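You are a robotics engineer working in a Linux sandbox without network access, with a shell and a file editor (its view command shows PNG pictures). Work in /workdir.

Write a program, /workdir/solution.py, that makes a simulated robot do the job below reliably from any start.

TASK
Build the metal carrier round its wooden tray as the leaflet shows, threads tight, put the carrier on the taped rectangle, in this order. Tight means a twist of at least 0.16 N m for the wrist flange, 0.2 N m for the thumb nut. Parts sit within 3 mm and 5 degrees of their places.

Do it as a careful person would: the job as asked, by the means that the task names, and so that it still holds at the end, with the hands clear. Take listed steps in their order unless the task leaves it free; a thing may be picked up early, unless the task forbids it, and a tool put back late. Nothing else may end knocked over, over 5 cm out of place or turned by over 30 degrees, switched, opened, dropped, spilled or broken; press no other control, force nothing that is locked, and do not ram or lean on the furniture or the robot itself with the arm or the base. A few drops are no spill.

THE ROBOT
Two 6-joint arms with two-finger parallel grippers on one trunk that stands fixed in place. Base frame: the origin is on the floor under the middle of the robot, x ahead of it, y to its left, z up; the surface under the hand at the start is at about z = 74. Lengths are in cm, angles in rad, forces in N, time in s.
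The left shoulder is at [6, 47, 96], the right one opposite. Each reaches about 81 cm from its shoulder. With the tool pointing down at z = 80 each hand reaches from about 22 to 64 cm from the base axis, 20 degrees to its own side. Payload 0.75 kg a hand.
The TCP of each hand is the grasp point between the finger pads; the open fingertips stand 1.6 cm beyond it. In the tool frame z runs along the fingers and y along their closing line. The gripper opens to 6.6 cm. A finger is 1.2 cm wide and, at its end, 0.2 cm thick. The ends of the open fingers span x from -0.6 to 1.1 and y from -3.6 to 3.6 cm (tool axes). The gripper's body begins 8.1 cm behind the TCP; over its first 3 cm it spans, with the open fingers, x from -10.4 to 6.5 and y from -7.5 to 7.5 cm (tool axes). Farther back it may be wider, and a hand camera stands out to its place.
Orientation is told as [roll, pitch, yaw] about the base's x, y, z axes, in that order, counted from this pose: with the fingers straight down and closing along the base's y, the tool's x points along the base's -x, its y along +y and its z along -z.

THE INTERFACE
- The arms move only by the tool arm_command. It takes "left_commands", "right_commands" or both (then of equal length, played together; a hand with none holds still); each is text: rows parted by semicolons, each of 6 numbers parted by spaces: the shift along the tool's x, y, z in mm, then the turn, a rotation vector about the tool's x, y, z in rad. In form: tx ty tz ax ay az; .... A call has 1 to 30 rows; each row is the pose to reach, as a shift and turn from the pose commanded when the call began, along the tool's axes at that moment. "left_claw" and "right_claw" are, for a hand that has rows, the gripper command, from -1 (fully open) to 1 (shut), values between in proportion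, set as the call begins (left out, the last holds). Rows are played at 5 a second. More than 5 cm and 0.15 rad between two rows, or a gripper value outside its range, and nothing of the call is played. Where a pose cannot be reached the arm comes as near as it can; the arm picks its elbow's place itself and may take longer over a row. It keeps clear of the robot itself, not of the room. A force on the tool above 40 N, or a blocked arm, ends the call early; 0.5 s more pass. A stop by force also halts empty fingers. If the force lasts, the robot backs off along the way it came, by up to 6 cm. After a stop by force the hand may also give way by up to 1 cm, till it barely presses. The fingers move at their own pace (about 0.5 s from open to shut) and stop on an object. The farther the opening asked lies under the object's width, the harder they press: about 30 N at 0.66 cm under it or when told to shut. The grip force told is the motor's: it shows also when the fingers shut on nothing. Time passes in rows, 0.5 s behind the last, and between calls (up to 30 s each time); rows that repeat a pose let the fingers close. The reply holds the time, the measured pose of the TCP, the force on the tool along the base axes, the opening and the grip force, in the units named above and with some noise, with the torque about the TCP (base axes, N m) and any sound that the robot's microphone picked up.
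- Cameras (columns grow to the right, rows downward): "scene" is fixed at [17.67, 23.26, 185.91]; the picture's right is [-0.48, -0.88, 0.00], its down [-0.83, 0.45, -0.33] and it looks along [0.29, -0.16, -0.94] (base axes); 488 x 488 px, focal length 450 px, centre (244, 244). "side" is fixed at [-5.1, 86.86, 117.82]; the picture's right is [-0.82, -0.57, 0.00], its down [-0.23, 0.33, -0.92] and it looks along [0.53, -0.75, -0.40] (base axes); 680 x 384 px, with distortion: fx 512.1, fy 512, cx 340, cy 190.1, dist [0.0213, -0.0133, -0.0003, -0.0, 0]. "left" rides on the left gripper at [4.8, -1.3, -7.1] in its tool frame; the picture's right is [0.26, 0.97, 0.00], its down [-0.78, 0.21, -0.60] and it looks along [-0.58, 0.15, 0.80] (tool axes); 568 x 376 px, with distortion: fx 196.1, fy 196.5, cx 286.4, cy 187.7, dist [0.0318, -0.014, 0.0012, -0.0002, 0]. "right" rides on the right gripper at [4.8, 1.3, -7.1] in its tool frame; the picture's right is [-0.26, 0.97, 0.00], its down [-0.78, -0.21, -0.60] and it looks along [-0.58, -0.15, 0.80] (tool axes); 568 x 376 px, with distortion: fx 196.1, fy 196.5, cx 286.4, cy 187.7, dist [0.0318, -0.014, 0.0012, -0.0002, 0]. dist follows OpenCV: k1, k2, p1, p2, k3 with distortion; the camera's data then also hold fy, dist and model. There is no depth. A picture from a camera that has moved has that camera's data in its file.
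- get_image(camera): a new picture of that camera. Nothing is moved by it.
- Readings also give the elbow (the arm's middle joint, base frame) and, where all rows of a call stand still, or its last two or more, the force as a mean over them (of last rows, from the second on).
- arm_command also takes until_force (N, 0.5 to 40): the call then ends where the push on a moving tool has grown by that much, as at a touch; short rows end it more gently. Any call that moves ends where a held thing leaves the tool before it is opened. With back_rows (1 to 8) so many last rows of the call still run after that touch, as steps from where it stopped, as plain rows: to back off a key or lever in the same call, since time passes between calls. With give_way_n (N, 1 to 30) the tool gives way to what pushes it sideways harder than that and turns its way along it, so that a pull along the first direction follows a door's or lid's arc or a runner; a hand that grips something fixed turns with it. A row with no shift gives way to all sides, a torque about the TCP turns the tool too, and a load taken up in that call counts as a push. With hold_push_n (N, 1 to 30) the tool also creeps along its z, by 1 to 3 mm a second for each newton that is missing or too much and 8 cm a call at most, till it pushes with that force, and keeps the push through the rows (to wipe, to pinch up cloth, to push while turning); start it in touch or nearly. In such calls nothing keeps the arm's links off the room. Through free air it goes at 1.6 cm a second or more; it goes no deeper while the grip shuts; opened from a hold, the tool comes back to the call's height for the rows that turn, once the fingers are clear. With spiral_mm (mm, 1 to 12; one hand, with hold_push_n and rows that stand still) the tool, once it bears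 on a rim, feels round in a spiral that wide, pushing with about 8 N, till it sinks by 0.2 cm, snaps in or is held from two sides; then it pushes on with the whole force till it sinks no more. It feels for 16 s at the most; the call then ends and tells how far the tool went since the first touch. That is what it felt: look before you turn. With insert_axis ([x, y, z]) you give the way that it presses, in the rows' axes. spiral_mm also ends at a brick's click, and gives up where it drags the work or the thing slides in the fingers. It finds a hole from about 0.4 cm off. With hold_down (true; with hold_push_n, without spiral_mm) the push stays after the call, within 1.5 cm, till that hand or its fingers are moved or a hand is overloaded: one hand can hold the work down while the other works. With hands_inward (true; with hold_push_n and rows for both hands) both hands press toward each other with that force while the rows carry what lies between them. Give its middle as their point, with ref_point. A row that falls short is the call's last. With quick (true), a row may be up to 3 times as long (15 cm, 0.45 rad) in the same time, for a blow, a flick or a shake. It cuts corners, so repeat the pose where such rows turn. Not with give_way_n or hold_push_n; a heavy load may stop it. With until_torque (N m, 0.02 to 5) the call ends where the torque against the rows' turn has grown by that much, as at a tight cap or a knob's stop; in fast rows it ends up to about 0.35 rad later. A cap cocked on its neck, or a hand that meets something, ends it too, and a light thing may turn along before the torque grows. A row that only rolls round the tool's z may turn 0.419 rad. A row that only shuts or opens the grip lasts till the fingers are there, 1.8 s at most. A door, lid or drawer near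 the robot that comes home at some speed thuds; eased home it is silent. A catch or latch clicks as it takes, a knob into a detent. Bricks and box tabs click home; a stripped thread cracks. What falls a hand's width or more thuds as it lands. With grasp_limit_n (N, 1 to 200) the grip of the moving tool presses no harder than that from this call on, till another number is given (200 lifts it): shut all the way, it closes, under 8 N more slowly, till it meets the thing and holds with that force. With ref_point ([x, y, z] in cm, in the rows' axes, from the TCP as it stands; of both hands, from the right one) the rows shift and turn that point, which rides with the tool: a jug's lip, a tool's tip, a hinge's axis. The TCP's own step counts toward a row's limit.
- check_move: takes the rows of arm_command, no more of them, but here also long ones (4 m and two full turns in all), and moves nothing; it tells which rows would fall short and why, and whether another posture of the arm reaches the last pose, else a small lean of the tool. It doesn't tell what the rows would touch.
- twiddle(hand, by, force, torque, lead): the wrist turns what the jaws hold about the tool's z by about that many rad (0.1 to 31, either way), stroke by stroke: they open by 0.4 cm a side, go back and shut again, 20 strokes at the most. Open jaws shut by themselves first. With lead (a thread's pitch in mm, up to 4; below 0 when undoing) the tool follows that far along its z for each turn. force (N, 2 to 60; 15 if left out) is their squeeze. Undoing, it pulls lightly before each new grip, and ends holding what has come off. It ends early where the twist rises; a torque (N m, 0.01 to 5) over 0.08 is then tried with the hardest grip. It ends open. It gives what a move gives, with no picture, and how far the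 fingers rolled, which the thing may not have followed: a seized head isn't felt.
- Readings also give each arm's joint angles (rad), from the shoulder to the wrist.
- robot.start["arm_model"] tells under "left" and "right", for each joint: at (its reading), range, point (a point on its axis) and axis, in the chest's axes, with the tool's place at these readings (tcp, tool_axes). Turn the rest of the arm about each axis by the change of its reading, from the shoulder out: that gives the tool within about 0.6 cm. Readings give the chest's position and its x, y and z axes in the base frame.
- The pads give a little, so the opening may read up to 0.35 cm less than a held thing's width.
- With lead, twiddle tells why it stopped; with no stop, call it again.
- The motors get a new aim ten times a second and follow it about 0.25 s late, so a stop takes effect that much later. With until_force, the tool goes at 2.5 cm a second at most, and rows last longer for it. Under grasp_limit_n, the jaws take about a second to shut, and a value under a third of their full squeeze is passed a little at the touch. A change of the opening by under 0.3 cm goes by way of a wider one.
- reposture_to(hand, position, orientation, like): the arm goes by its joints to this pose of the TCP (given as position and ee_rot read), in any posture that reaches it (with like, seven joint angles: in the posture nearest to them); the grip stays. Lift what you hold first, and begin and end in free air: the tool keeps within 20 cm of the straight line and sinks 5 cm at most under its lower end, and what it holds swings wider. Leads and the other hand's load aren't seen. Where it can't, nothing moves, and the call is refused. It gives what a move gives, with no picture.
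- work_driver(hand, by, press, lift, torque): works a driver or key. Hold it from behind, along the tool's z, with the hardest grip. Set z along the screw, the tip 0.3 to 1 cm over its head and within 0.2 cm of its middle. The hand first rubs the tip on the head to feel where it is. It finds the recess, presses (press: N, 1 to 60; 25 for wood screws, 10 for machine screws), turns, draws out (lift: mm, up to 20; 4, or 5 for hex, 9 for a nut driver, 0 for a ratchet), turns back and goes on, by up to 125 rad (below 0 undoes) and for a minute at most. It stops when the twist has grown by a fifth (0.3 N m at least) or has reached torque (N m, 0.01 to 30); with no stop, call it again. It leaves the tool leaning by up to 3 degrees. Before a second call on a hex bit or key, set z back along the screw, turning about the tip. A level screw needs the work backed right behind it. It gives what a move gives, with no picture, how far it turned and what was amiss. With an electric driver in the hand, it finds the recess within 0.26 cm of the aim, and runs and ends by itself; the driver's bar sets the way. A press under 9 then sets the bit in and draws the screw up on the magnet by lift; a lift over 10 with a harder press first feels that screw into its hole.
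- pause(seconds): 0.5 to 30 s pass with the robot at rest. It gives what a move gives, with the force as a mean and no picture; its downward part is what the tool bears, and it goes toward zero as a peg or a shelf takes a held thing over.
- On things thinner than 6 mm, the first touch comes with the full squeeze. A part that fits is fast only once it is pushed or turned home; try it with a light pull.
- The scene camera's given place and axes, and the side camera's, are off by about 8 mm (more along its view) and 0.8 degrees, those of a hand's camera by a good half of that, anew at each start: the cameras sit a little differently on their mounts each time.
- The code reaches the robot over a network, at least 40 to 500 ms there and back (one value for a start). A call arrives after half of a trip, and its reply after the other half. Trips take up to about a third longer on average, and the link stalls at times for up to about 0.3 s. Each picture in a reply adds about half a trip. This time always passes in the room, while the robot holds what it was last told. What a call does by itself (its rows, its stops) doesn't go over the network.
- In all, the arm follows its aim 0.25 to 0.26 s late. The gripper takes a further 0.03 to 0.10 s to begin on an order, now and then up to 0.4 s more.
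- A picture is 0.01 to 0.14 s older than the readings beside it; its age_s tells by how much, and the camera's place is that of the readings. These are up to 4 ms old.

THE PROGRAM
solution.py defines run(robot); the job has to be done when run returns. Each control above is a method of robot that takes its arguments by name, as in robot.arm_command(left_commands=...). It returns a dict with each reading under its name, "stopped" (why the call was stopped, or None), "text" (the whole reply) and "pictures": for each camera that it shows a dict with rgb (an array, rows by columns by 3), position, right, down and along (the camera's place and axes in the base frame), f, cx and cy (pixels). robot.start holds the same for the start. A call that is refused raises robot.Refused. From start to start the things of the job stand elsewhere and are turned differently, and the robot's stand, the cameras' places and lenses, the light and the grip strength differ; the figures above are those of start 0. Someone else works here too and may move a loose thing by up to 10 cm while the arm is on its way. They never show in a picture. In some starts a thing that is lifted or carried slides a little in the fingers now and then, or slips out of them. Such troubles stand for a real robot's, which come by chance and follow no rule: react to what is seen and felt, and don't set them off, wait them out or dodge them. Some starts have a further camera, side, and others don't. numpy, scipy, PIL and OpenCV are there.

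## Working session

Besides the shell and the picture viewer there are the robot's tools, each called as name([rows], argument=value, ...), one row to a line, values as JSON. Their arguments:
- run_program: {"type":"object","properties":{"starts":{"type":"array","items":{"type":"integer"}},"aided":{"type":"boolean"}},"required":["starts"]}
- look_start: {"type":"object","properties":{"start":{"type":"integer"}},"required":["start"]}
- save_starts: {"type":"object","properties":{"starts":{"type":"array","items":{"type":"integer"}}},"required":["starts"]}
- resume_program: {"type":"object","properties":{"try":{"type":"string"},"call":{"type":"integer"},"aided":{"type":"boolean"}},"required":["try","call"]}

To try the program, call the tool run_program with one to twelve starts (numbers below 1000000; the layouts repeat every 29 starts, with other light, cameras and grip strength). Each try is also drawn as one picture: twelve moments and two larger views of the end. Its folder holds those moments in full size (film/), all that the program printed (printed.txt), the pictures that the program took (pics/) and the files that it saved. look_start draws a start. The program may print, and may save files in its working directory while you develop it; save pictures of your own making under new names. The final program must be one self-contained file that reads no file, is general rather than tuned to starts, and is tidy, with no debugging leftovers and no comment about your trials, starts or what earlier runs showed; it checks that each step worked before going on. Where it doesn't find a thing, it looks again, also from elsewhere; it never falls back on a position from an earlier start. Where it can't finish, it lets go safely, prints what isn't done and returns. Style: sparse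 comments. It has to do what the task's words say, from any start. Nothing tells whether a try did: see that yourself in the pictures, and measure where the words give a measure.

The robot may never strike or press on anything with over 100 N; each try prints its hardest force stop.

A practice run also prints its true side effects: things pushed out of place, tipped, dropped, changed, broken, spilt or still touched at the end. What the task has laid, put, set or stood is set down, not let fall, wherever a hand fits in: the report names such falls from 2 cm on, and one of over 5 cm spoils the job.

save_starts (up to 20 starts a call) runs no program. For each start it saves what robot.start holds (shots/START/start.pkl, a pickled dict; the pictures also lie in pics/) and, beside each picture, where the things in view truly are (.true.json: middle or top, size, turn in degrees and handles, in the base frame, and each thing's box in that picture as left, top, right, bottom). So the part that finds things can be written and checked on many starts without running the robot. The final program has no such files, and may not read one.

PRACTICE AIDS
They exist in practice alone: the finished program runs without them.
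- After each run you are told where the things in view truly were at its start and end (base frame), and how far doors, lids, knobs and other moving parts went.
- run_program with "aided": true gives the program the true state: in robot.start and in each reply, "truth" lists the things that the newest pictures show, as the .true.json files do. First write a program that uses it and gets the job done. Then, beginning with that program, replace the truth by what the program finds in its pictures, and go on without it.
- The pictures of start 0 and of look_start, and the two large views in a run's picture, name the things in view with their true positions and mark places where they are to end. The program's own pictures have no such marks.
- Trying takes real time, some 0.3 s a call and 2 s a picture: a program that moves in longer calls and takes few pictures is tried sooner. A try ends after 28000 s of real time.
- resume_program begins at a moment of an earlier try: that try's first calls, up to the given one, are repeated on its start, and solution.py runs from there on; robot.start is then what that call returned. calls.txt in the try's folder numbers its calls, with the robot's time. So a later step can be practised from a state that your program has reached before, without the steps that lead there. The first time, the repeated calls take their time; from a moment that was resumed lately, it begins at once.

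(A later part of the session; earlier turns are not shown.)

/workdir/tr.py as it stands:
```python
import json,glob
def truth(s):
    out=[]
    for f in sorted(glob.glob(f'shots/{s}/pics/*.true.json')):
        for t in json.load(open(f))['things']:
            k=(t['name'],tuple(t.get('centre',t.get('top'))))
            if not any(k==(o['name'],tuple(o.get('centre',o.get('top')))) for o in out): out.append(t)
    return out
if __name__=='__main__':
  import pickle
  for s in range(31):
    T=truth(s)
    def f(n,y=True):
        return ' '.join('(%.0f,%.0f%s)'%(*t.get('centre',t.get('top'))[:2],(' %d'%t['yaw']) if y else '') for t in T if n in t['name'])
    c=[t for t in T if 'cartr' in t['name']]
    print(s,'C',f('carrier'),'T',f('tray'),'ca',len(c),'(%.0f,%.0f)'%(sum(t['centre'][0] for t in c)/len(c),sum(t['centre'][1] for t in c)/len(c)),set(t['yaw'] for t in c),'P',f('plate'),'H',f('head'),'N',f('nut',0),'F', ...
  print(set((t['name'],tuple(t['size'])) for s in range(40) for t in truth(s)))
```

```bash
cd /workdir; cat src/h_bench.py; cat build.py dv/hooks.py dv/e3.py; cat dev.py
```

```text
# ---------------------------------------------------------------- finding things

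class Bench:
    """The things on the table, and what the cameras tell of them."""

    def __init__(self, robot):
        self.robot, self.sightings, self.mistakes = robot, [], []
        self.left, self.right = self.arms = [Arm(robot, name) for name in SHOULDER]
        self.scene = Eye("scene", View(robot.start["pictures"]["scene"]).told)
        self.things, self.stand, self.table = [], stand_shape(), np.zeros((0, 2))

        def make(name, shape, period, count=1):
            made = [Thing(name, shape, period) for _ in range(count)]
            self.things += made
            return made if count > 1 else made[0]

        self.leaflet = make("leaflet", leaflet_shape(), 2 * PI)
        self.tape = make("rectangle", tape_shape(), PI)
        self.carrier = make("carrier", carrier_shape(), 2 * PI)
        self.tray = make("tray", tray_shape(), PI)
        self.pad = make("pad", pad_shape(), PI)
        self.rack = make("rack", rack_shape(), PI)
        self.head = make("head", head_shape(), PI)
        self.flange = make("flange", flange_shape(), 0)
        self.nuts = make("nut", nut_shape(), 0, 2)
        self.couplers = make("coupler", coupler_shape(), 0, 2)
        self.cartridges = make("cartridge", cartridge_shape(), 2 * PI, 5)
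        self.plates = make("plate", plate_shape(), PI, 2)
        for i, cartridge in enumerate(self.cartridges):
            cartridge.ride(self.pad, Pose((0, PITCH * (i - 2), 1.4)), spread(0.2, 0.1, 0.03, 0.001, 0.01, 0.02))
        for side, plate in zip(SIDES, self.plates):
            plate.ride(self.rack, Pose((2.5 * side, 0, 1)), spread(0.05, 0.25, 0.03, 0.003, 0.02, 0.01))

    def placed(self, *but):
        return [t for t in self.things if t.known and not any(t.on(b) for b in but)]

    def picture(self, eye):
        view = View(self.robot.get_image(camera=eye.name)["pictures"][eye.name])
        view.eye, view.q = eye, eye.angles_of(view)
        return view

    def screens(self, view, cam, pose, radius, *but):
        """What may hide a thing of that size and pose, in the camera's frame."""
        out, back, to = [], cam.inv, pose.p - cam.p
        if view.eye is not self.scene:
            out.append((finger_shape(round(view.eye.width, 1)), back @ view.eye.pose, 0.12))
        for t in self.placed():
            d = t.pose.p - cam.p
            gap = norm(d - np.clip(d @ to / (to @ to), 0, 1) * to)
            if t not in but and len(t.shape.solids) and gap < radius + t.radius:
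                out.append((t.shape, back @ t.pose, 0.06))
        return out

    def fit(self, view, thing, pose, cov, whole=False):
        """Fits a thing near a pose with that covariance; whole takes in what rides on it."""
        cam, J = view.eye.camera(view.q)
        riders = [t for t in self.things if t.base is thing]
        shape = thing.shape
        if whole and riders:
            shape = Shape().add(shape, Pose())
            shape.spots = thing.shape.spots
            for t in riders:
                shape.add(t.shape, t.rel)
        J = lever(pose.p - cam.p) @ J
        if thing.base is view.eye:
            J[:, :6] = 0
        doubt = 2 * J @ view.eye.cov @ J.T + spread(0.03, 0.03, 0.05, 0.002, 0.002, 0.002)
        others = self.screens(view, cam, pose, thing.radius, thing, *riders)
        others += [(t.shape, cam.inv @ pose @ t.rel, 0.06) for t in riders if not whole]
        fit = Fit(view, shape, cam.inv @ pose, both(cam.R.T) @ (cov + doubt) @ both(cam.R), others)
        fit.pose, fit.doubt = cam @ fit.rel, doubt
        return fit

    def record(self, view, mark, fit):
        self.sightings.append(Sighting(view.eye, view.q, mark, fit))
        recent = [s for s in self.sightings[:-90] if s.mark is None or any(t.mark is s.mark for t in self.things)]
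        self.sightings = recent + self.sightings[-90:]
        adjust([*self.arms, self.scene], self.sightings)

    def candidates(self, view, thing, around=None):
        """Fits at the places whose colours suit the thing best."""
        cam = view.eye.camera(view.q)[0]
        step = 0.5 if thing.period == 0 else 1.3
        xy = grid(np.arange(16, 100, step), np.arange(-85, 80, step))
        if around is not None:
            xy = xy[norm(xy - around[:2], axis=1) < 14]
        at = np.c_[xy, np.full(len(xy), TABLE + 0.5)]
        at = at[view.inside(view.project(cam.inv(at)), -20 * (thing.period > 0)) & (cam.inv(at)[:, 2] > 5)]
        taken = boxes_of((t.shape, t.pose) for t in self.placed(thing))
        at = at[box_gaps(taken, at[:, None], 0) > 0.4] if len(at) else at
        if not len(at):
            return []
        maps = view.soften("colours", max(1, round(0.5 * step * view.f[0] / np.median(norm(at - cam.p, axis=1)))))
        yaws = np.arange(0, max(thing.period, 0.1) - 0.01, PI / 18)
        scores = np.array([tint(view, thing.shape.spots, cam.inv @ flat(*at.T[:2], yaw), maps) for yaw in yaws]).ravel()
        tried = np.c_[np.tile(at[:, :2], (len(yaws), 1)), np.repeat(yaws, len(at))]
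        best = np.argsort(-scores)[:3000]
        best = best[peaks(tried[best] * (1, 1, 8), scores[best], 3.0, 5)]
        cov = spread(0.8 * step, 0.8 * step, 0.01, 0.001, 0.001, 0.08 if thing.period else 0.001)
        return [self.fit(view, thing, flat(*tried[i]), cov, True) for i in best if scores[i] > 0.55]

    def hunt(self, view, thing, around=None, ease=0.0):
        """Looks for a thing all over a picture, or round a point."""
        need = (1.75 if thing.period == 0 else 1.45) - ease
        fits = [f for f in self.candidates(view, thing, around) if f.part > 0.35 and f.share + f.tint > need
                and f.share > 0.65 - ease and all(norm(f.pose.p - p) > 2.5 for t, p in self.mistakes if t is thing)]
        if fits:
            fit = max(fits, key=lambda f: f.score)
            thing.stand(fit.pose)
            self.record(view, thing.mark, fit)
        return bool(fits)

    def spot(self, view, thing, wide=(1, 5), least=0.15):
        """Measures a thing anew that should be about where it was; tells whether it was seen."""
        if thing.base is None:
            known = thing.mark.cov
            loose = spread(0.25, 0.25, 0.004, 0.0004, 0.0004, 0.02 if thing.period else 0.0002)
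        else:
            R = both(thing.base.pose.R)
            known, loose = np.zeros((6, 6)), R @ thing.play @ R.T
        for k in wide:
            fit = self.fit(view, thing, thing.pose, known + k * k * loose)
            if fit.part < least:
                return False
            if fit.share > 0.55 and fit.share + 0.4 * fit.tint > 0.85:
                break
        else:
            return False
        if thing.base is not None:
            thing.rel = thing.base.pose.inv @ fit.pose
            return True
        d = fit.pose.minus(thing.pose) * (1, 1, 0, 0, 0, thing.period > 0)
        if d @ np.linalg.solve(known + fit.doubt + spread(0.07, 0.07, 1, 1, 1, 0.006), d) > 25:
            thing.stand(fit.pose)
        self.record(view, thing.mark, fit)
        last = self.sightings[-1]
        miss, _, J = last.terms()
        hold = np.linalg.inv(spread(0.1, 0.1, 0.05, 0.002, 0.002, 0.005))
        thing.mark.pose = thing.pose.nudged(-np.linalg.solve(J.T @ last.weight @ J + hold, J.T @ last.weight @ miss))
        return True

    def spot_fingers(self, view):
        arm = view.eye
        cam, J = arm.camera(view.q)
        J = both(cam.R.T) @ lever(arm.pose.p - cam.p) @ J[:, 6:]
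        cov = J @ arm.cov[6:, 6:] @ J.T + spread(0.03, 0.03, 0.03, 0.001, 0.001, 0.001)
        fit = Fit(view, finger_shape(round(arm.width, 2)), cam.inv @ arm.pose, cov)
        if fit.share > 0.45:
            self.record(view, None, fit)

    def room(self, arm, *but, width=None, load=None):
        """A function of joint angles: the gap between the arm with its load and everything but these things."""
        if load is None:
            load = [(t.shape, arm.pose.inv @ t.pose) for t in self.placed() if t.on(arm)]
        balls = [np.c_[at(shape.balls()[:, :3]), shape.balls()[:, 3]] for shape, at in load]
        other = next(a for a in self.arms if a is not arm)
        centres, radii = arm_balls(other.name, other.angles, OPEN)
        big = radii > 1.2
        cubes = np.tile(I3, (big.sum(), 1, 1)), centres[big], radii[big, None] + 2 * np.ones(3)
        boxes = boxes_of([(self.stand, Pose())] + [(t.shape, t.pose) for t in self.placed(arm, *but)])
        boxes = [np.concatenate(pair) for pair in zip(boxes, cubes)]
        width = arm.width if width is None else width

        def gaps(q):
            out = []
            for i in range(0, len(q), 24):
                centres, radii = arm_balls(arm.name, q[i:i + 24], width, balls)
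                out.append(np.minimum(box_gaps(boxes, centres, radii), (centres[..., 2] - radii).min(-1) - TABLE))
            return np.concatenate(out)
        return gaps

    def margin(self, arm):
        J = arm.camera(arm.q)[1][:3]
        return 1.5 + min(3.5, 2 * np.sqrt(np.trace(J @ arm.cov @ J.T)))

    def travel(self, arm, goal, step=3.2, **options):
        """Takes the tool to a pose by a free way."""
        for _ in range(3):
            legs = route(arm.angles, joints(arm.name, goal), self.room(arm), self.margin(arm))
            if legs is None:
                raise Trouble(f"the {arm.name} arm has no free way")
            if arm.follow(legs, step, **options):
                return
            step = 0.5 * step
        raise Trouble(f"the {arm.name} arm is held up")

    def best(self, arm, poses, cost, gap, room=None):
        """Index of the cheapest of the tool poses that the arm can take with that gap to everything, or None."""
        cost = cost + arm.strain(poses)
        order = np.argsort(cost)[:np.isfinite(cost).sum()]
        room = room or self.room(arm)
        for i in range(0, len(order), 24):
            some = order[i:i + 24]
            free = some[room(joints(arm.name, poses[some])) > gap]
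            if len(free):
                return free[0]
        return None

    def way(self, arm, poses):
        return norm((joints(arm.name, poses) - arm.angles) * (1.5, 1.5, 1, 0.6, 0.6, 0.5), axis=-1)

    def vantages(self, arm, point, near, far, count=1500):
        """Tool poses from which the hand's camera has a point in plain view."""
        lean = rng.normal(size=(count, 3)) * (0.3, 0.3, 0) * rng.uniform(0, 1.3, (count, 1))
        R = exp(lean) @ Rz(rng.uniform(-PI, PI, count)) @ DOWN
        sight = unit(np.c_[rng.uniform(-0.25, 0.25, count), rng.uniform(-0.55, -0.2, count), np.ones(count)])
        held = arm.mount(sight * rng.uniform(near, far, (count, 1)))
        return Pose(point - (R @ held[..., None])[..., 0], R)

    def park(self, arm, turn=0):
        """Folds the arm to where it hides little of the table from the scene camera."""
        az, radius, z = grid(-SIGN[arm.name] * np.linspace(-0.7, 0.9, 9), (21, 26), (97, 104)).T
        poses = Pose(np.c_[6 + radius * np.cos(az), SHOULDER[arm.name][1] + radius * np.sin(az), z], Rz(az) @ DOWN)
        q = joints(arm.name, poses)
        centres = np.concatenate([arm_balls(arm.name, q, OPEN)[0][:, -15:], chain(arm.name, q)[2][:, 2:4]], 1)
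        eye = self.scene.mount.p
        shade = eye + (centres - eye) * (eye[2] - TABLE) / np.maximum(eye[2] - centres[..., 2:], 1)
        cost = (ramp(shade[..., 0], 14, 26) * ramp(shade[..., 0], 95, 80) * ramp(np.abs(shade[..., 1]), 68, 52)).sum(1)
        cost = cost + 3 * ramp(np.abs(poses.p[:, 1]), 47, 33) + turn * rng.uniform(0, 30, len(q))
        i = self.best(arm, poses, cost + 0.3 * self.way(arm, poses), 3.0)
        if i is not None and self.way(arm, poses[i]) > 0.1:
            self.travel(arm, poses[i])

    def outline(self, view):
        """Adds what the picture shows of the table's top."""
        xy = grid(np.arange(16, 100, 0.5), np.arange(-90, 90, 0.5))
        uv = view.project(view.eye.camera(view.q)[0].inv(np.c_[xy, np.full(len(xy), TABLE)]))
        green = (view.pick(view.colours, GROUND, uv, 0) > 0.8).astype(np.uint8).reshape(-1, 360)
        green = cv2.morphologyEx(green, cv2.MORPH_OPEN, np.ones((7, 7), np.uint8))
        pts = np.r_[self.table, xy[green.ravel() > 0]]
        if len(pts) > 50:
            self.table = pts[ConvexHull(pts).vertices]

    def inland(self, xy):
        """How far points lie within the table's edge."""
        sides = ConvexHull(self.table).equations
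        return -(xy[..., :2] @ sides[:, :2].T + sides[:, 2]).max(-1)

    def missing(self):
        return [t for t in self.things if t.base is None and t.mark is None]

    def survey(self):
        """Finds all that is missing in the scene picture, with the arms out of the way."""
        for turn in range(3):
            if self.missing():
                for arm in self.arms:
                    self.park(arm, turn)
                view = self.picture(self.scene)
                for ease in (0.0, 0.1 * turn + 0.1):
                    for thing in self.missing():
                        self.hunt(view, thing, ease=ease)
                self.outline(view)

    def calibrate(self, arm, views=7):
        """Looks at the large things from many sides, to learn the errors of the arm's readings."""
        large = [t for t in (self.carrier, self.tray, self.head, self.rack) if t.mark]
        good = 0
        for i in range(2 * views):
            far = norm([(t.pose.p - SHOULDER[arm.name])[:2] for t in large], axis=1)
            target = large[np.argmin(far + rng.uniform(0, 25, len(large)) * (i > 0) - 20 * (np.arange(len(large)) == 0))]
            poses = self.vantages(arm, target.pose.p + EZ, 24, 38, 600)
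            poses = poses[np.isfinite(arm.strain(poses))]
            news = [np.linalg.slogdet(np.eye(6) + np.diag([400] * 3 + [2e5] * 3) @ J @ arm.cov @ J.T)[1]
                    for J in (arm.camera(q)[1] for q in joints(arm.name, poses))]
            k = self.best(arm, poses, 1.5 * self.way(arm, poses) - 2 * np.array(news), self.margin(arm) + 1)
            if k is None:
                continue
            self.travel(arm, poses[k])
            view = self.picture(arm)
            if good < 3:
                self.spot_fingers(view)
            if self.spot(view, target, least=0.3):
                good += 1
                for thing in (self.tape, self.flange, *large, *self.nuts):
                    if thing is not target and thing.mark and norm(thing.pose.p - arm.pose.p) < 32:
                        self.spot(view, thing, (1,), 0.4)
            if good == views:
                return
        raise Trouble(f"the {arm.name} camera does not make out the parts")
import sys,glob
s=''.join(open(f).read() for f in sorted(glob.glob('/workdir/src/[a-k]_*.py')))
if len(sys.argv)>1: s+=open('/workdir/dv/hooks.py').read()+open('/workdir/dv/%s.py'%sys.argv[1]).read()+'\n\ndef run(robot):\n    devrun(main,robot)\n'
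compile(s,'solution.py','exec'); open('/workdir/solution.py','w').write(s); print(len(s.split('\n')),'lines')


# ======== development hooks
import pickle, time, traceback, copy
np.set_printoptions(precision=3, suppress=True, linewidth=200)
class D: pics=[]; calls=[]; lines=[]; t=0; B=None; truth=None; n=0; cpu=0
def say(*a):
    D.lines.append('[%d %.0fs p%d] '%(D.n,D.t,len(D.pics))+' '.join(str(x) for x in a))
def PP(T): return None if T is None else (np.array(T.p),np.array(T.R))
def fmt(T): return '(%.2f %.2f %.2f y%.1f t%.1f)'%(*T.p,np.degrees(T.yaw),np.degrees(np.arccos(min(1,abs(T.R[2,2])))))
class Proxy:
    def __init__(s,r): s._r=r; s.start=r.start; s.Refused=r.Refused; D.truth=r.start.get('truth')
    def __getattr__(s,k):
        f=getattr(s._r,k)
        def g(**a):
            D.n+=1
            try: r=f(**a)
            except Exception as e: say('REFUSED',k,str(e)[:300]); raise
            D.t=r.get('time',D.t)
            if r.get('truth'): D.truth=r['truth']
            D.calls.append((k,{x:y for x,y in a.items()},{x:y for x,y in r.items() if x not in('pictures','arm_model')}))
            if k=='get_image': D.last=dict(r['pictures'][a['camera']]); D.last['truth']=r.get('truth')
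            else:
                keys=('time:','left_','right_','chest','left joints','right joints')
                extra=[l for l in r['text'].split('\n') if l and not l.startswith(keys)]
                if extra: say('  <%s>'%k,' | '.join(extra)[:500])
            return r
        return g
def state(B): return [(t.name,PP(t.pose)) if t.known else (t.name,None) for t in B.things]
def wrapm(cls,name):
    def deco(h):
        f=getattr(cls,name); setattr(cls,name,lambda self,*a,**k:h(f,self,*a,**k))
    return deco
@wrapm(Bench,'picture')
def _(f,B,eye):
    v=f(B,eye); D.B=B; p=D.last; p.update(cam=eye.name,q=v.q.copy(),width=getattr(eye,'width',0),n=D.n,t=D.t,fits=[],x=eye.x.copy(),mount=PP(eye.mount),state=state(B))
    p['rgb']=cv2.imencode('.png',p['rgb'])[1]; v.rec=p; v.i=len(D.pics); D.pics.append(p); return v
@wrapm(Bench,'fit')
def _(f,B,view,thing,pose,cov,whole=False):
    r=f(B,view,thing,pose,cov,whole)
    if not whole:
        d=r.pose.minus(pose)
        view.rec['fits'].append(dict(i=B.things.index(thing),rel=PP(r.rel),guess=PP(pose),share=r.share,tint=r.tint,part=r.part,info=getattr(r,'info',None),held=thing.base is view.eye))
        say('   fit pic',view.i,view.eye.name,thing.name,'sh%.2f ti%.2f pa%.2f off%.1f'%(r.share,r.tint,r.part,getattr(r,'off',0)),'d',np.round(d[:3],2),np.round(np.degrees(d[3:]),1))
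    return r
@wrapm(Bench,'hunt')
def _(f,B,view,thing,*a,**k):
    r=f(B,view,thing,*a,**k); say('hunt',view.i,thing.name,fmt(thing.pose) if r else 'NO',k); return r
def dump():
    B=D.B
    out=dict(pics=D.pics,calls=D.calls)
    if B:
        out['x']={e.name:e.x for e in B.arms+[B.scene]}; out['state']=state(B)
        ids={}
        out['sight']=[dict(eye=s.eye.name,q=s.q,mark=None if s.mark is None else ids.setdefault(id(s.mark),len(ids)),pose=s.mark and PP(s.mark.pose),rel=PP(s.rel),W=s.weight,miss=s.miss) for s in B.sightings]
        for a in B.arms: say(a.name,'x',np.round(np.degrees(a.x[:6]),2),np.round(a.x[6:9],2),np.round(np.degrees(a.x[9:]),2),'sag',np.round(a.sag*1000),'stick',np.round(a.stick*1000))
    pickle.dump(out,open('data.pkl','wb')); open('log.txt','w').write('\n'.join(D.lines)+'\n')
def tr(name): return [t for t in D.truth if name in t['name']]
def devrun(main,robot):
    t0=time.time(); c0=time.process_time()
    try: main(Proxy(robot))
    except Exception: say(traceback.format_exc()); print(traceback.format_exc()[-600:])
    say('real %.0f cpu %.0f'%(time.time()-t0,time.process_time()-c0)); print(D.lines[-1]); dump()
def main(robot):
    B=Bench(robot); D.B=B
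    B.survey()
    for a in (B.right,B.left):
        B.calibrate(a); say('cal',a.name,np.round(np.degrees(a.x[:6]),2),a.x[6:9],'margin',B.margin(a))
        for t in B.things[:12]: say(t.name,t.known and fmt(t.pose))
        things=[B.head,B.flange,*B.nuts,*B.couplers,B.tray,B.pad,B.rack,B.carrier]
        for t in things:
            if not t.known or (t.pose.p[1]<0)!=(a is B.right) and t is not B.carrier: continue
            d=(12,17) if t.period==0 else (16,24)
            for k in range(2 if t.period==0 else 4):
                c=t.pose([0,0,8 if t is B.rack else 1.5])
                if t is B.head: c=t.pose([rng.uniform(-6,6),0,2])
                P=B.vantages(a,c,*d,3000); cam=P@a.mount; el=np.arcsin(unit(cam.p-c)[:,2])
                i=B.best(a,P,rng.uniform(0,3,3000)+B.way(a,P)*.3+8*np.abs(el-(.7 if k%2 else 1.1)),2.2)
                if i is None: continue
                B.travel(a,P[i])
                if k==0:
                    n=D.n; ok=a.settle(P[i],tries=8); say('settle',ok,D.n-n,np.round(a.pose.minus(P[i])[:3],2),'stretch %.1f'%stretch(a.name,P[i]))
                v=B.picture(a); v.rec['tag']=t.name; B.spot(v,t)
                for r in B.things:
                    if r.base is t: B.spot(v,r,(1,))
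        B.park(a)
    for t in B.things[:12]: say(t.name,t.known and fmt(t.pose))
import pickle,json,sys,glob,time
for _f in sorted(glob.glob('/workdir/src/[a-k]_*.py')): exec(compile(open(_f).read(),_f,'exec'))
from mont import mont,lab
np.set_printoptions(precision=3,suppress=True,linewidth=200)
def draw(view,items,s=3,crop=None,others=(),col=(0,0,255),gam=1):
    im=cv2.resize(view.rgb[:,:,::-1],None,fx=s,fy=s,interpolation=cv2.INTER_CUBIC); allv=[np.zeros((0,2))]
    if gam!=1: im=(255*(im/255.)**gam).astype(np.uint8)
    for sh,rel in items:
        E=visible(view,sh,rel,[(a,b,-0.02) for a,b in items if b is not rel]+list(others),px=3)
        uv=(view.project(rel(E[:,:3]))+.5)*s-.5; allv.append(uv)
        for u in uv: cv2.circle(im,(int(u[0]*8),int(u[1]*8)),5,col,-1,cv2.LINE_AA,3)
    if isinstance(crop,str):
        uv=np.vstack(allv); a=np.maximum(uv.min(0)-10*s,0).astype(int); b=(uv.max(0)+10*s).astype(int); im=im[a[1]:b[1],a[0]:b[0]]
    elif crop: im=im[crop[1]*s:crop[3]*s,crop[0]*s:crop[2]*s]
    return np.ascontiguousarray(im)
def rectify(view,rel,xr,yr,z,ppc=40,axes=(0,1,2),grid=True):
    xs=np.arange(xr[0],xr[1],1/ppc); ys=np.arange(yr[1],yr[0],-1/ppc)
    P=np.zeros((len(ys),len(xs),3)); P[...,axes[0]]=xs; P[...,axes[1]]=ys[:,None]; P[...,axes[2]]=z
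    uv=view.project(P@rel.R.T+rel.p).astype(np.float32)
    im=cv2.remap(np.ascontiguousarray(view.rgb[:,:,::-1]),uv[...,0],uv[...,1],cv2.INTER_CUBIC)
    if grid:
      for x in range(int(np.ceil(xr[0])),int(xr[1])+1):
        u=int(round((x-xr[0])*ppc)); cv2.putText(im,str(x),(u-6,12),0,.4,(0,255,255),1)
        for y in range(int(np.ceil(yr[0])),int(yr[1])+1):
            v=int(round((yr[1]-y)*ppc)); cv2.drawMarker(im,(u,v),(255,0,255),0,5)
      for y in range(int(np.ceil(yr[0])),int(yr[1])+1): cv2.putText(im,str(y),(0,int((yr[1]-y)*ppc)+4),0,.4,(0,255,255),1)
    return im
def tpose(t):
    T=flat(*t.get('centre',t.get('top'))[:2],np.radians(t['yaw']))
    return T@Pose((0,.7,0)) if t['name']=='carrier' else T
def start(s): return pickle.load(open(f'/workdir/shots/{s}/start.pkl','rb'))
```

```bash
cd /workdir; python build.py e3; python -c "
from tr import truth
for t in truth(0): print(t)
"
```

```text
1387 lines
{'name': 'carrier', 'centre': [54.1, -7.6, 82.9], 'size': [27.2, 20.2, 17.8], 'yaw': -179.0, 'tilt': 0, 'foot_top_z': [74.0, 91.8], 'handles': [[67.0, -8.1, 79.4], [41.2, -8.5, 79.4]], 'box': [-20, 26, 152, 223]}
{'name': 'short wooden tray', 'centre': [44.3, 31.0, 75.1], 'size': [14.6, 17.8, 2.2], 'yaw': -81.0, 'tilt': 0, 'foot_top_z': [74.0, 76.2], 'box': [266, 89, 361, 189]}
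{'name': 'inert cartridge', 'centre': [37.3, 48.4, 75.4], 'size': [2.0, 2.0, 13.6], 'yaw': 9.0, 'tilt': 91, 'foot_top_z': [74.1, 76.7], 'box': [371, 134, 436, 156]}
{'name': 'inert cartridge', 'centre': [40.7, 48.8, 75.4], 'size': [2.0, 2.0, 13.6], 'yaw': 9.0, 'tilt': 91, 'foot_top_z': [74.1, 76.7], 'box': [363, 150, 426, 169]}
{'name': 'inert cartridge', 'centre': [44.1, 49.2, 75.4], 'size': [2.0, 2.0, 13.6], 'yaw': 9.0, 'tilt': 91, 'foot_top_z': [74.1, 76.7]}
{'name': 'inert cartridge', 'centre': [47.5, 49.6, 75.4], 'size': [2.0, 2.0, 13.6], 'yaw': 9.0, 'tilt': 91, 'foot_top_z': [74.1, 76.7]}
{'name': 'inert cartridge', 'centre': [50.8, 50.0, 75.4], 'size': [2.0, 2.0, 13.6], 'yaw': 9.0, 'tilt': 91, 'foot_top_z': [74.1, 76.7], 'box': [344, 189, 396, 206]}
{'name': 'pierced side plate', 'centre': [60.0, 34.4, 82.5], 'size': [0.4, 13.2, 15.0], 'yaw': -1.0, 'tilt': 0, 'foot_top_z': [75.0, 90.0], 'box': [266, 202, 329, 263]}
{'name': 'pierced side plate', 'centre': [65.0, 34.4, 82.5], 'size': [0.4, 13.2, 15.0], 'yaw': -1.0, 'tilt': 0, 'foot_top_z': [75.0, 90.0], 'box': [259, 218, 319, 278]}
{'name': 'air cylinder head', 'centre': [62.8, -31.5, 76.3], 'size': [21.6, 4.0, 4.6], 'yaw': 17.0, 'tilt': 0, 'foot_top_z': [74.0, 78.6]}
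{'name': 'thumb nut', 'centre': [46.8, 6.9, 74.7], 'size': [2.6, 2.6, 1.5], 'yaw': -142.0, 'tilt': 0, 'foot_top_z': [74.0, 75.5], 'box': [176, 107, 190, 112]}
{'name': 'thumb nut', 'centre': [54.6, 9.2, 74.7], 'size': [2.6, 2.6, 1.5], 'yaw': -163.0, 'tilt': 0, 'foot_top_z': [74.0, 75.5]}
{'name': 'wrist flange', 'centre': [63.7, 46.6, 75.8], 'size': [4.2, 4.2, 3.6], 'yaw': 170.0, 'tilt': 0, 'foot_top_z': [74.0, 77.6], 'box': [325, 222, 343, 241]}
{'name': 'blue air coupler', 'centre': [75.8, 36.5, 75.4], 'size': [1.6, 1.6, 2.9], 'yaw': 75.0, 'tilt': 0, 'foot_top_z': [74.0, 76.9]}
{'name': 'blue air coupler', 'centre': [54.9, 16.5, 75.4], 'size': [1.6, 1.6, 2.9], 'yaw': -84.0, 'tilt': 0, 'foot_top_z': [74.0, 76.9], 'box': [222, 163, 233, 175]}
{'name': 'taped rectangle', 'top': [47.5, -28.5, 74.0], 'size': [33.0, 25.0], 'yaw': -90.0}
```

run_program(starts=[0,4,6,28], aided=true)

```text
start 0: the program ran to its end; ended at 212 s after 135 calls; force stops 0; side effects: none; picture: runs/006_start0/film.png
truly, at the start (base frame, cm): carrier middle [54.1, -7.6, 82.9], turned -179.0 degrees; short wooden tray middle [44.3, 31.0, 75.1], turned -81.0 degrees; inert cartridge middle [37.3, 48.4, 75.4], turned 9.0 degrees; inert cartridge middle [40.7, 48.8, 75.4], turned 9.0 degrees; inert cartridge middle [44.1, 49.2, 75.4], turned 9.0 degrees; inert cartridge middle [47.5, 49.6, 75.4], turned 9.0 degrees; inert cartridge middle [50.8, 50.0, 75.4], turned 9.0 degrees; pierced side plate middle [60.0, 34.4, 82.5], turned -1.0 degrees; pierced side plate middle [65.0, 34.4, 82.5], turned -1.0 degrees; air cylinder head middle [62.8, -31.5, 76.3], turned 17.0 degrees; thumb nut middle [46.8, 6.9, 74.7], turned -142.0 degrees; thumb nut middle [54.6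, 9.2, 74.7], turned -163.0 degrees; wrist flange middle [63.7, 46.6, 75.8], turned 170.0 degrees; blue air coupler middle [75.8, 36.5, 75.4], turned 75.0 degrees; blue air coupler middle [54.9, 16.5, 75.4], turned -84.0 degrees; taped rectangle top [47.5, -28.5, 74.0], turned -90.0 degrees
truly, at the end (base frame, cm): carrier middle [54.1, -7.6, 82.9], turned -179.0 degrees; short wooden tray middle [44.3, 31.0, 75.1], turned -81.0 degrees; inert cartridge middle [37.3, 48.4, 75.4], turned 9.0 degrees; inert cartridge middle [40.7, 48.8, 75.4], turned 9.0 degrees; inert cartridge middle [44.1, 49.2, 75.4], turned 9.0 degrees; inert cartridge middle [47.5, 49.6, 75.4], turned 9.0 degrees; inert cartridge middle [50.8, 50.0, 75.4], turned 9.0 degrees; pierced side plate middle [60.0, 34.4, 82.5], turned -1.0 degrees; pierced side plate middle [65.0, 34.4, 82.5], turned -1.0 degrees; air cylinder head middle [62.8, -31.5, 76.3], turned 17.0 degrees; thumb nut middle [46.8, 6.9, 74.7], turned -142.0 degrees; thumb nut middle [54.6, 9.2, 74.7], turned -163.0 degrees; wrist flange middle [63.7, 46.6, 75.8], turned 170.0 degrees; blue air coupler middle [75.8, 36.5, 75.4], turned 75.0 degrees; blue air coupler middle [54.9, 16.5, 75.4], turned -84.0 degrees; taped rectangle top [47.5, -28.5, 74.0], turned -90.0 degrees
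[135 212s p47] real 234 cpu 21

start 4: the program ran to its end; ended at 238 s after 146 calls; force stops 0; side effects: none; picture: runs/006_start4/film.png
truly, at the start (base frame, cm): carrier middle [46.8, 5.0, 82.9], turned -90.0 degrees; short wooden tray middle [42.4, 30.8, 75.1], turned -81.0 degrees; inert cartridge middle [35.0, 49.1, 75.4], turned 10.0 degrees; inert cartridge middle [38.3, 49.6, 75.4], turned 10.0 degrees; inert cartridge middle [41.7, 50.0, 75.4], turned 10.0 degrees; inert cartridge middle [45.1, 50.5, 75.4], turned 10.0 degrees; inert cartridge middle [48.4, 51.0, 75.4], turned 10.0 degrees; pierced side plate middle [59.7, 43.3, 82.5], turned 12.0 degrees; pierced side plate middle [64.6, 44.4, 82.5], turned 12.0 degrees; air cylinder head middle [31.3, -5.1, 76.3], turned 89.0 degrees; thumb nut middle [60.6, 14.0, 74.7], turned -1.0 degrees; thumb nut middle [46.6, -21.5, 74.7], turned -11.0 degrees; wrist flange middle [65.9, 19.9, 75.8], turned 46.0 degrees; blue air coupler middle [60.3, 28.1, 75.4], turned 130.0 degrees; blue air coupler middle [62.1, -15.5, 75.4], turned -102.0 degrees; taped rectangle top [42.5, -28.5, 74.0], turned -90.0 degrees
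truly, at the end (base frame, cm): carrier middle [46.8, 5.0, 82.9], turned -90.0 degrees; short wooden tray middle [42.4, 30.8, 75.1], turned -81.0 degrees; inert cartridge middle [35.0, 49.1, 75.4], turned 10.0 degrees; inert cartridge middle [38.3, 49.6, 75.4], turned 10.0 degrees; inert cartridge middle [41.7, 50.0, 75.4], turned 10.0 degrees; inert cartridge middle [45.1, 50.5, 75.4], turned 10.0 degrees; inert cartridge middle [48.4, 51.0, 75.4], turned 10.0 degrees; pierced side plate middle [59.7, 43.3, 82.5], turned 12.0 degrees; pierced side plate middle [64.6, 44.4, 82.5], turned 12.0 degrees; air cylinder head middle [31.3, -5.1, 76.3], turned 89.0 degrees; thumb nut middle [60.6, 14.0, 74.7], turned -1.0 degrees; thumb nut middle [46.6, -21.5, 74.7], turned -11.0 degrees; wrist flange middle [65.9, 19.9, 75.8], turned 46.0 degrees; blue air coupler middle [60.3, 28.1, 75.4], turned 130.0 degrees; blue air coupler middle [62.1, -15.5, 75.4], turned -102.0 degrees; taped rectangle top [42.5, -28.5, 74.0], turned -90.0 degrees
[146 238s p49] real 261 cpu 22

start 6: the program ran to its end; ended at 264 s after 140 calls; force stops 0; side effects: none; picture: runs/006_start6/film.png
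truly, at the start (base frame, cm): carrier middle [42.9, -10.8, 82.9], turned 93.0 degrees; short wooden tray middle [34.5, 14.0, 75.1], turned -90.0 degrees; inert cartridge middle [30.7, 32.7, 75.4], turned -1.0 degrees; inert cartridge middle [34.1, 32.5, 75.4], turned -1.0 degrees; inert cartridge middle [37.5, 32.3, 75.4], turned -1.0 degrees; inert cartridge middle [40.9, 32.1, 75.4], turned -1.0 degrees; inert cartridge middle [44.3, 31.9, 75.4], turned -1.0 degrees; pierced side plate middle [57.3, 27.1, 82.5], turned 14.0 degrees; pierced side plate middle [62.2, 28.3, 82.5], turned 14.0 degrees; air cylinder head middle [53.8, -43.6, 76.3], turned 117.0 degrees; thumb nut middle [25.3, 3.2, 74.7], turned 166.0 degrees; thumb nut middle [33.8, -32.5, 74.7], turned 84.0 degrees; wrist flange middle [52.5, 10.4, 75.8], turned -4.0 degrees; blue air coupler middle [59.3, -12.4, 75.4], turned 153.0 degrees; blue air coupler middle [29.2, -6.7, 75.4], turned 3.0 degrees; taped rectangle top [37.5, -43.5, 74.0], turned -90.0 degrees
truly, at the end (base frame, cm): carrier middle [42.9, -10.8, 82.9], turned 93.0 degrees; short wooden tray middle [34.5, 14.0, 75.1], turned -90.0 degrees; inert cartridge middle [30.7, 32.7, 75.4], turned -1.0 degrees; inert cartridge middle [34.1, 32.5, 75.4], turned -1.0 degrees; inert cartridge middle [37.5, 32.3, 75.4], turned -1.0 degrees; inert cartridge middle [40.9, 32.1, 75.4], turned -1.0 degrees; inert cartridge middle [44.3, 31.9, 75.4], turned -1.0 degrees; pierced side plate middle [57.3, 27.1, 82.5], turned 14.0 degrees; pierced side plate middle [62.2, 28.3, 82.5], turned 14.0 degrees; air cylinder head middle [53.8, -43.6, 76.3], turned 117.0 degrees; thumb nut middle [25.3, 3.2, 74.7], turned 166.0 degrees; thumb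 nut middle [33.8, -32.5, 74.7], turned 84.0 degrees; wrist flange middle [52.5, 10.4, 75.8], turned -4.0 degrees; blue air coupler middle [59.3, -12.4, 75.4], turned 153.0 degrees; blue air coupler middle [29.2, -6.7, 75.4], turned 3.0 degrees; taped rectangle top [37.5, -43.5, 74.0], turned -90.0 degrees
[140 264s p49] real 268 cpu 22

start 28: the program ran to its end; ended at 229 s after 155 calls; force stops 0; side effects: none; picture: runs/006_start28/film.png
truly, at the start (base frame, cm): carrier middle [35.4, -0.6, 82.9], turned -93.0 degrees; short wooden tray middle [34.8, 22.6, 75.1], turned -90.0 degrees; inert cartridge middle [29.7, 41.2, 75.4], turned -1.0 degrees; inert cartridge middle [33.1, 41.0, 75.4], turned -1.0 degrees; inert cartridge middle [36.5, 40.8, 75.4], turned -1.0 degrees; inert cartridge middle [39.9, 40.6, 75.4], turned -1.0 degrees; inert cartridge middle [43.3, 40.4, 75.4], turned -1.0 degrees; pierced side plate middle [50.5, 26.5, 82.5], turned -1.0 degrees; pierced side plate middle [55.5, 26.4, 82.5], turned -1.0 degrees; air cylinder head middle [62.7, -43.1, 76.3], turned 84.0 degrees; thumb nut middle [39.7, -21.7, 74.7], turned 91.0 degrees; thumb nut middle [32.3, -20.3, 74.7], turned 93.0 degrees; wrist flange middle [75.8, 35.0, 75.8], turned -51.0 degrees; blue air coupler middle [63.1, 31.7, 75.4], turned 76.0 degrees; blue air coupler middle [66.1, 21.1, 75.4], turned 25.0 degrees; taped rectangle top [37.5, -33.5, 74.0], turned -90.0 degrees
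truly, at the end (base frame, cm): carrier middle [35.4, -0.6, 82.9], turned -93.0 degrees; short wooden tray middle [34.8, 22.6, 75.1], turned -90.0 degrees; inert cartridge middle [29.7, 41.2, 75.4], turned -1.0 degrees; inert cartridge middle [33.1, 41.0, 75.4], turned -1.0 degrees; inert cartridge middle [36.5, 40.8, 75.4], turned -1.0 degrees; inert cartridge middle [39.9, 40.6, 75.4], turned -1.0 degrees; inert cartridge middle [43.3, 40.4, 75.4], turned -1.0 degrees; pierced side plate middle [50.5, 26.5, 82.5], turned -1.0 degrees; pierced side plate middle [55.5, 26.4, 82.5], turned -1.0 degrees; air cylinder head middle [62.7, -43.1, 76.3], turned 84.0 degrees; thumb nut middle [39.7, -21.7, 74.7], turned 91.0 degrees; thumb nut middle [32.3, -20.3, 74.7], turned 93.0 degrees; wrist flange middle [75.8, 35.0, 75.8], turned -51.0 degrees; blue air coupler middle [63.1, 31.7, 75.4], turned 76.0 degrees; blue air coupler middle [66.1, 21.1, 75.4], turned 25.0 degrees; taped rectangle top [37.5, -33.5, 74.0], turned -90.0 degrees
[155 229s p50] real 257 cpu 23
```

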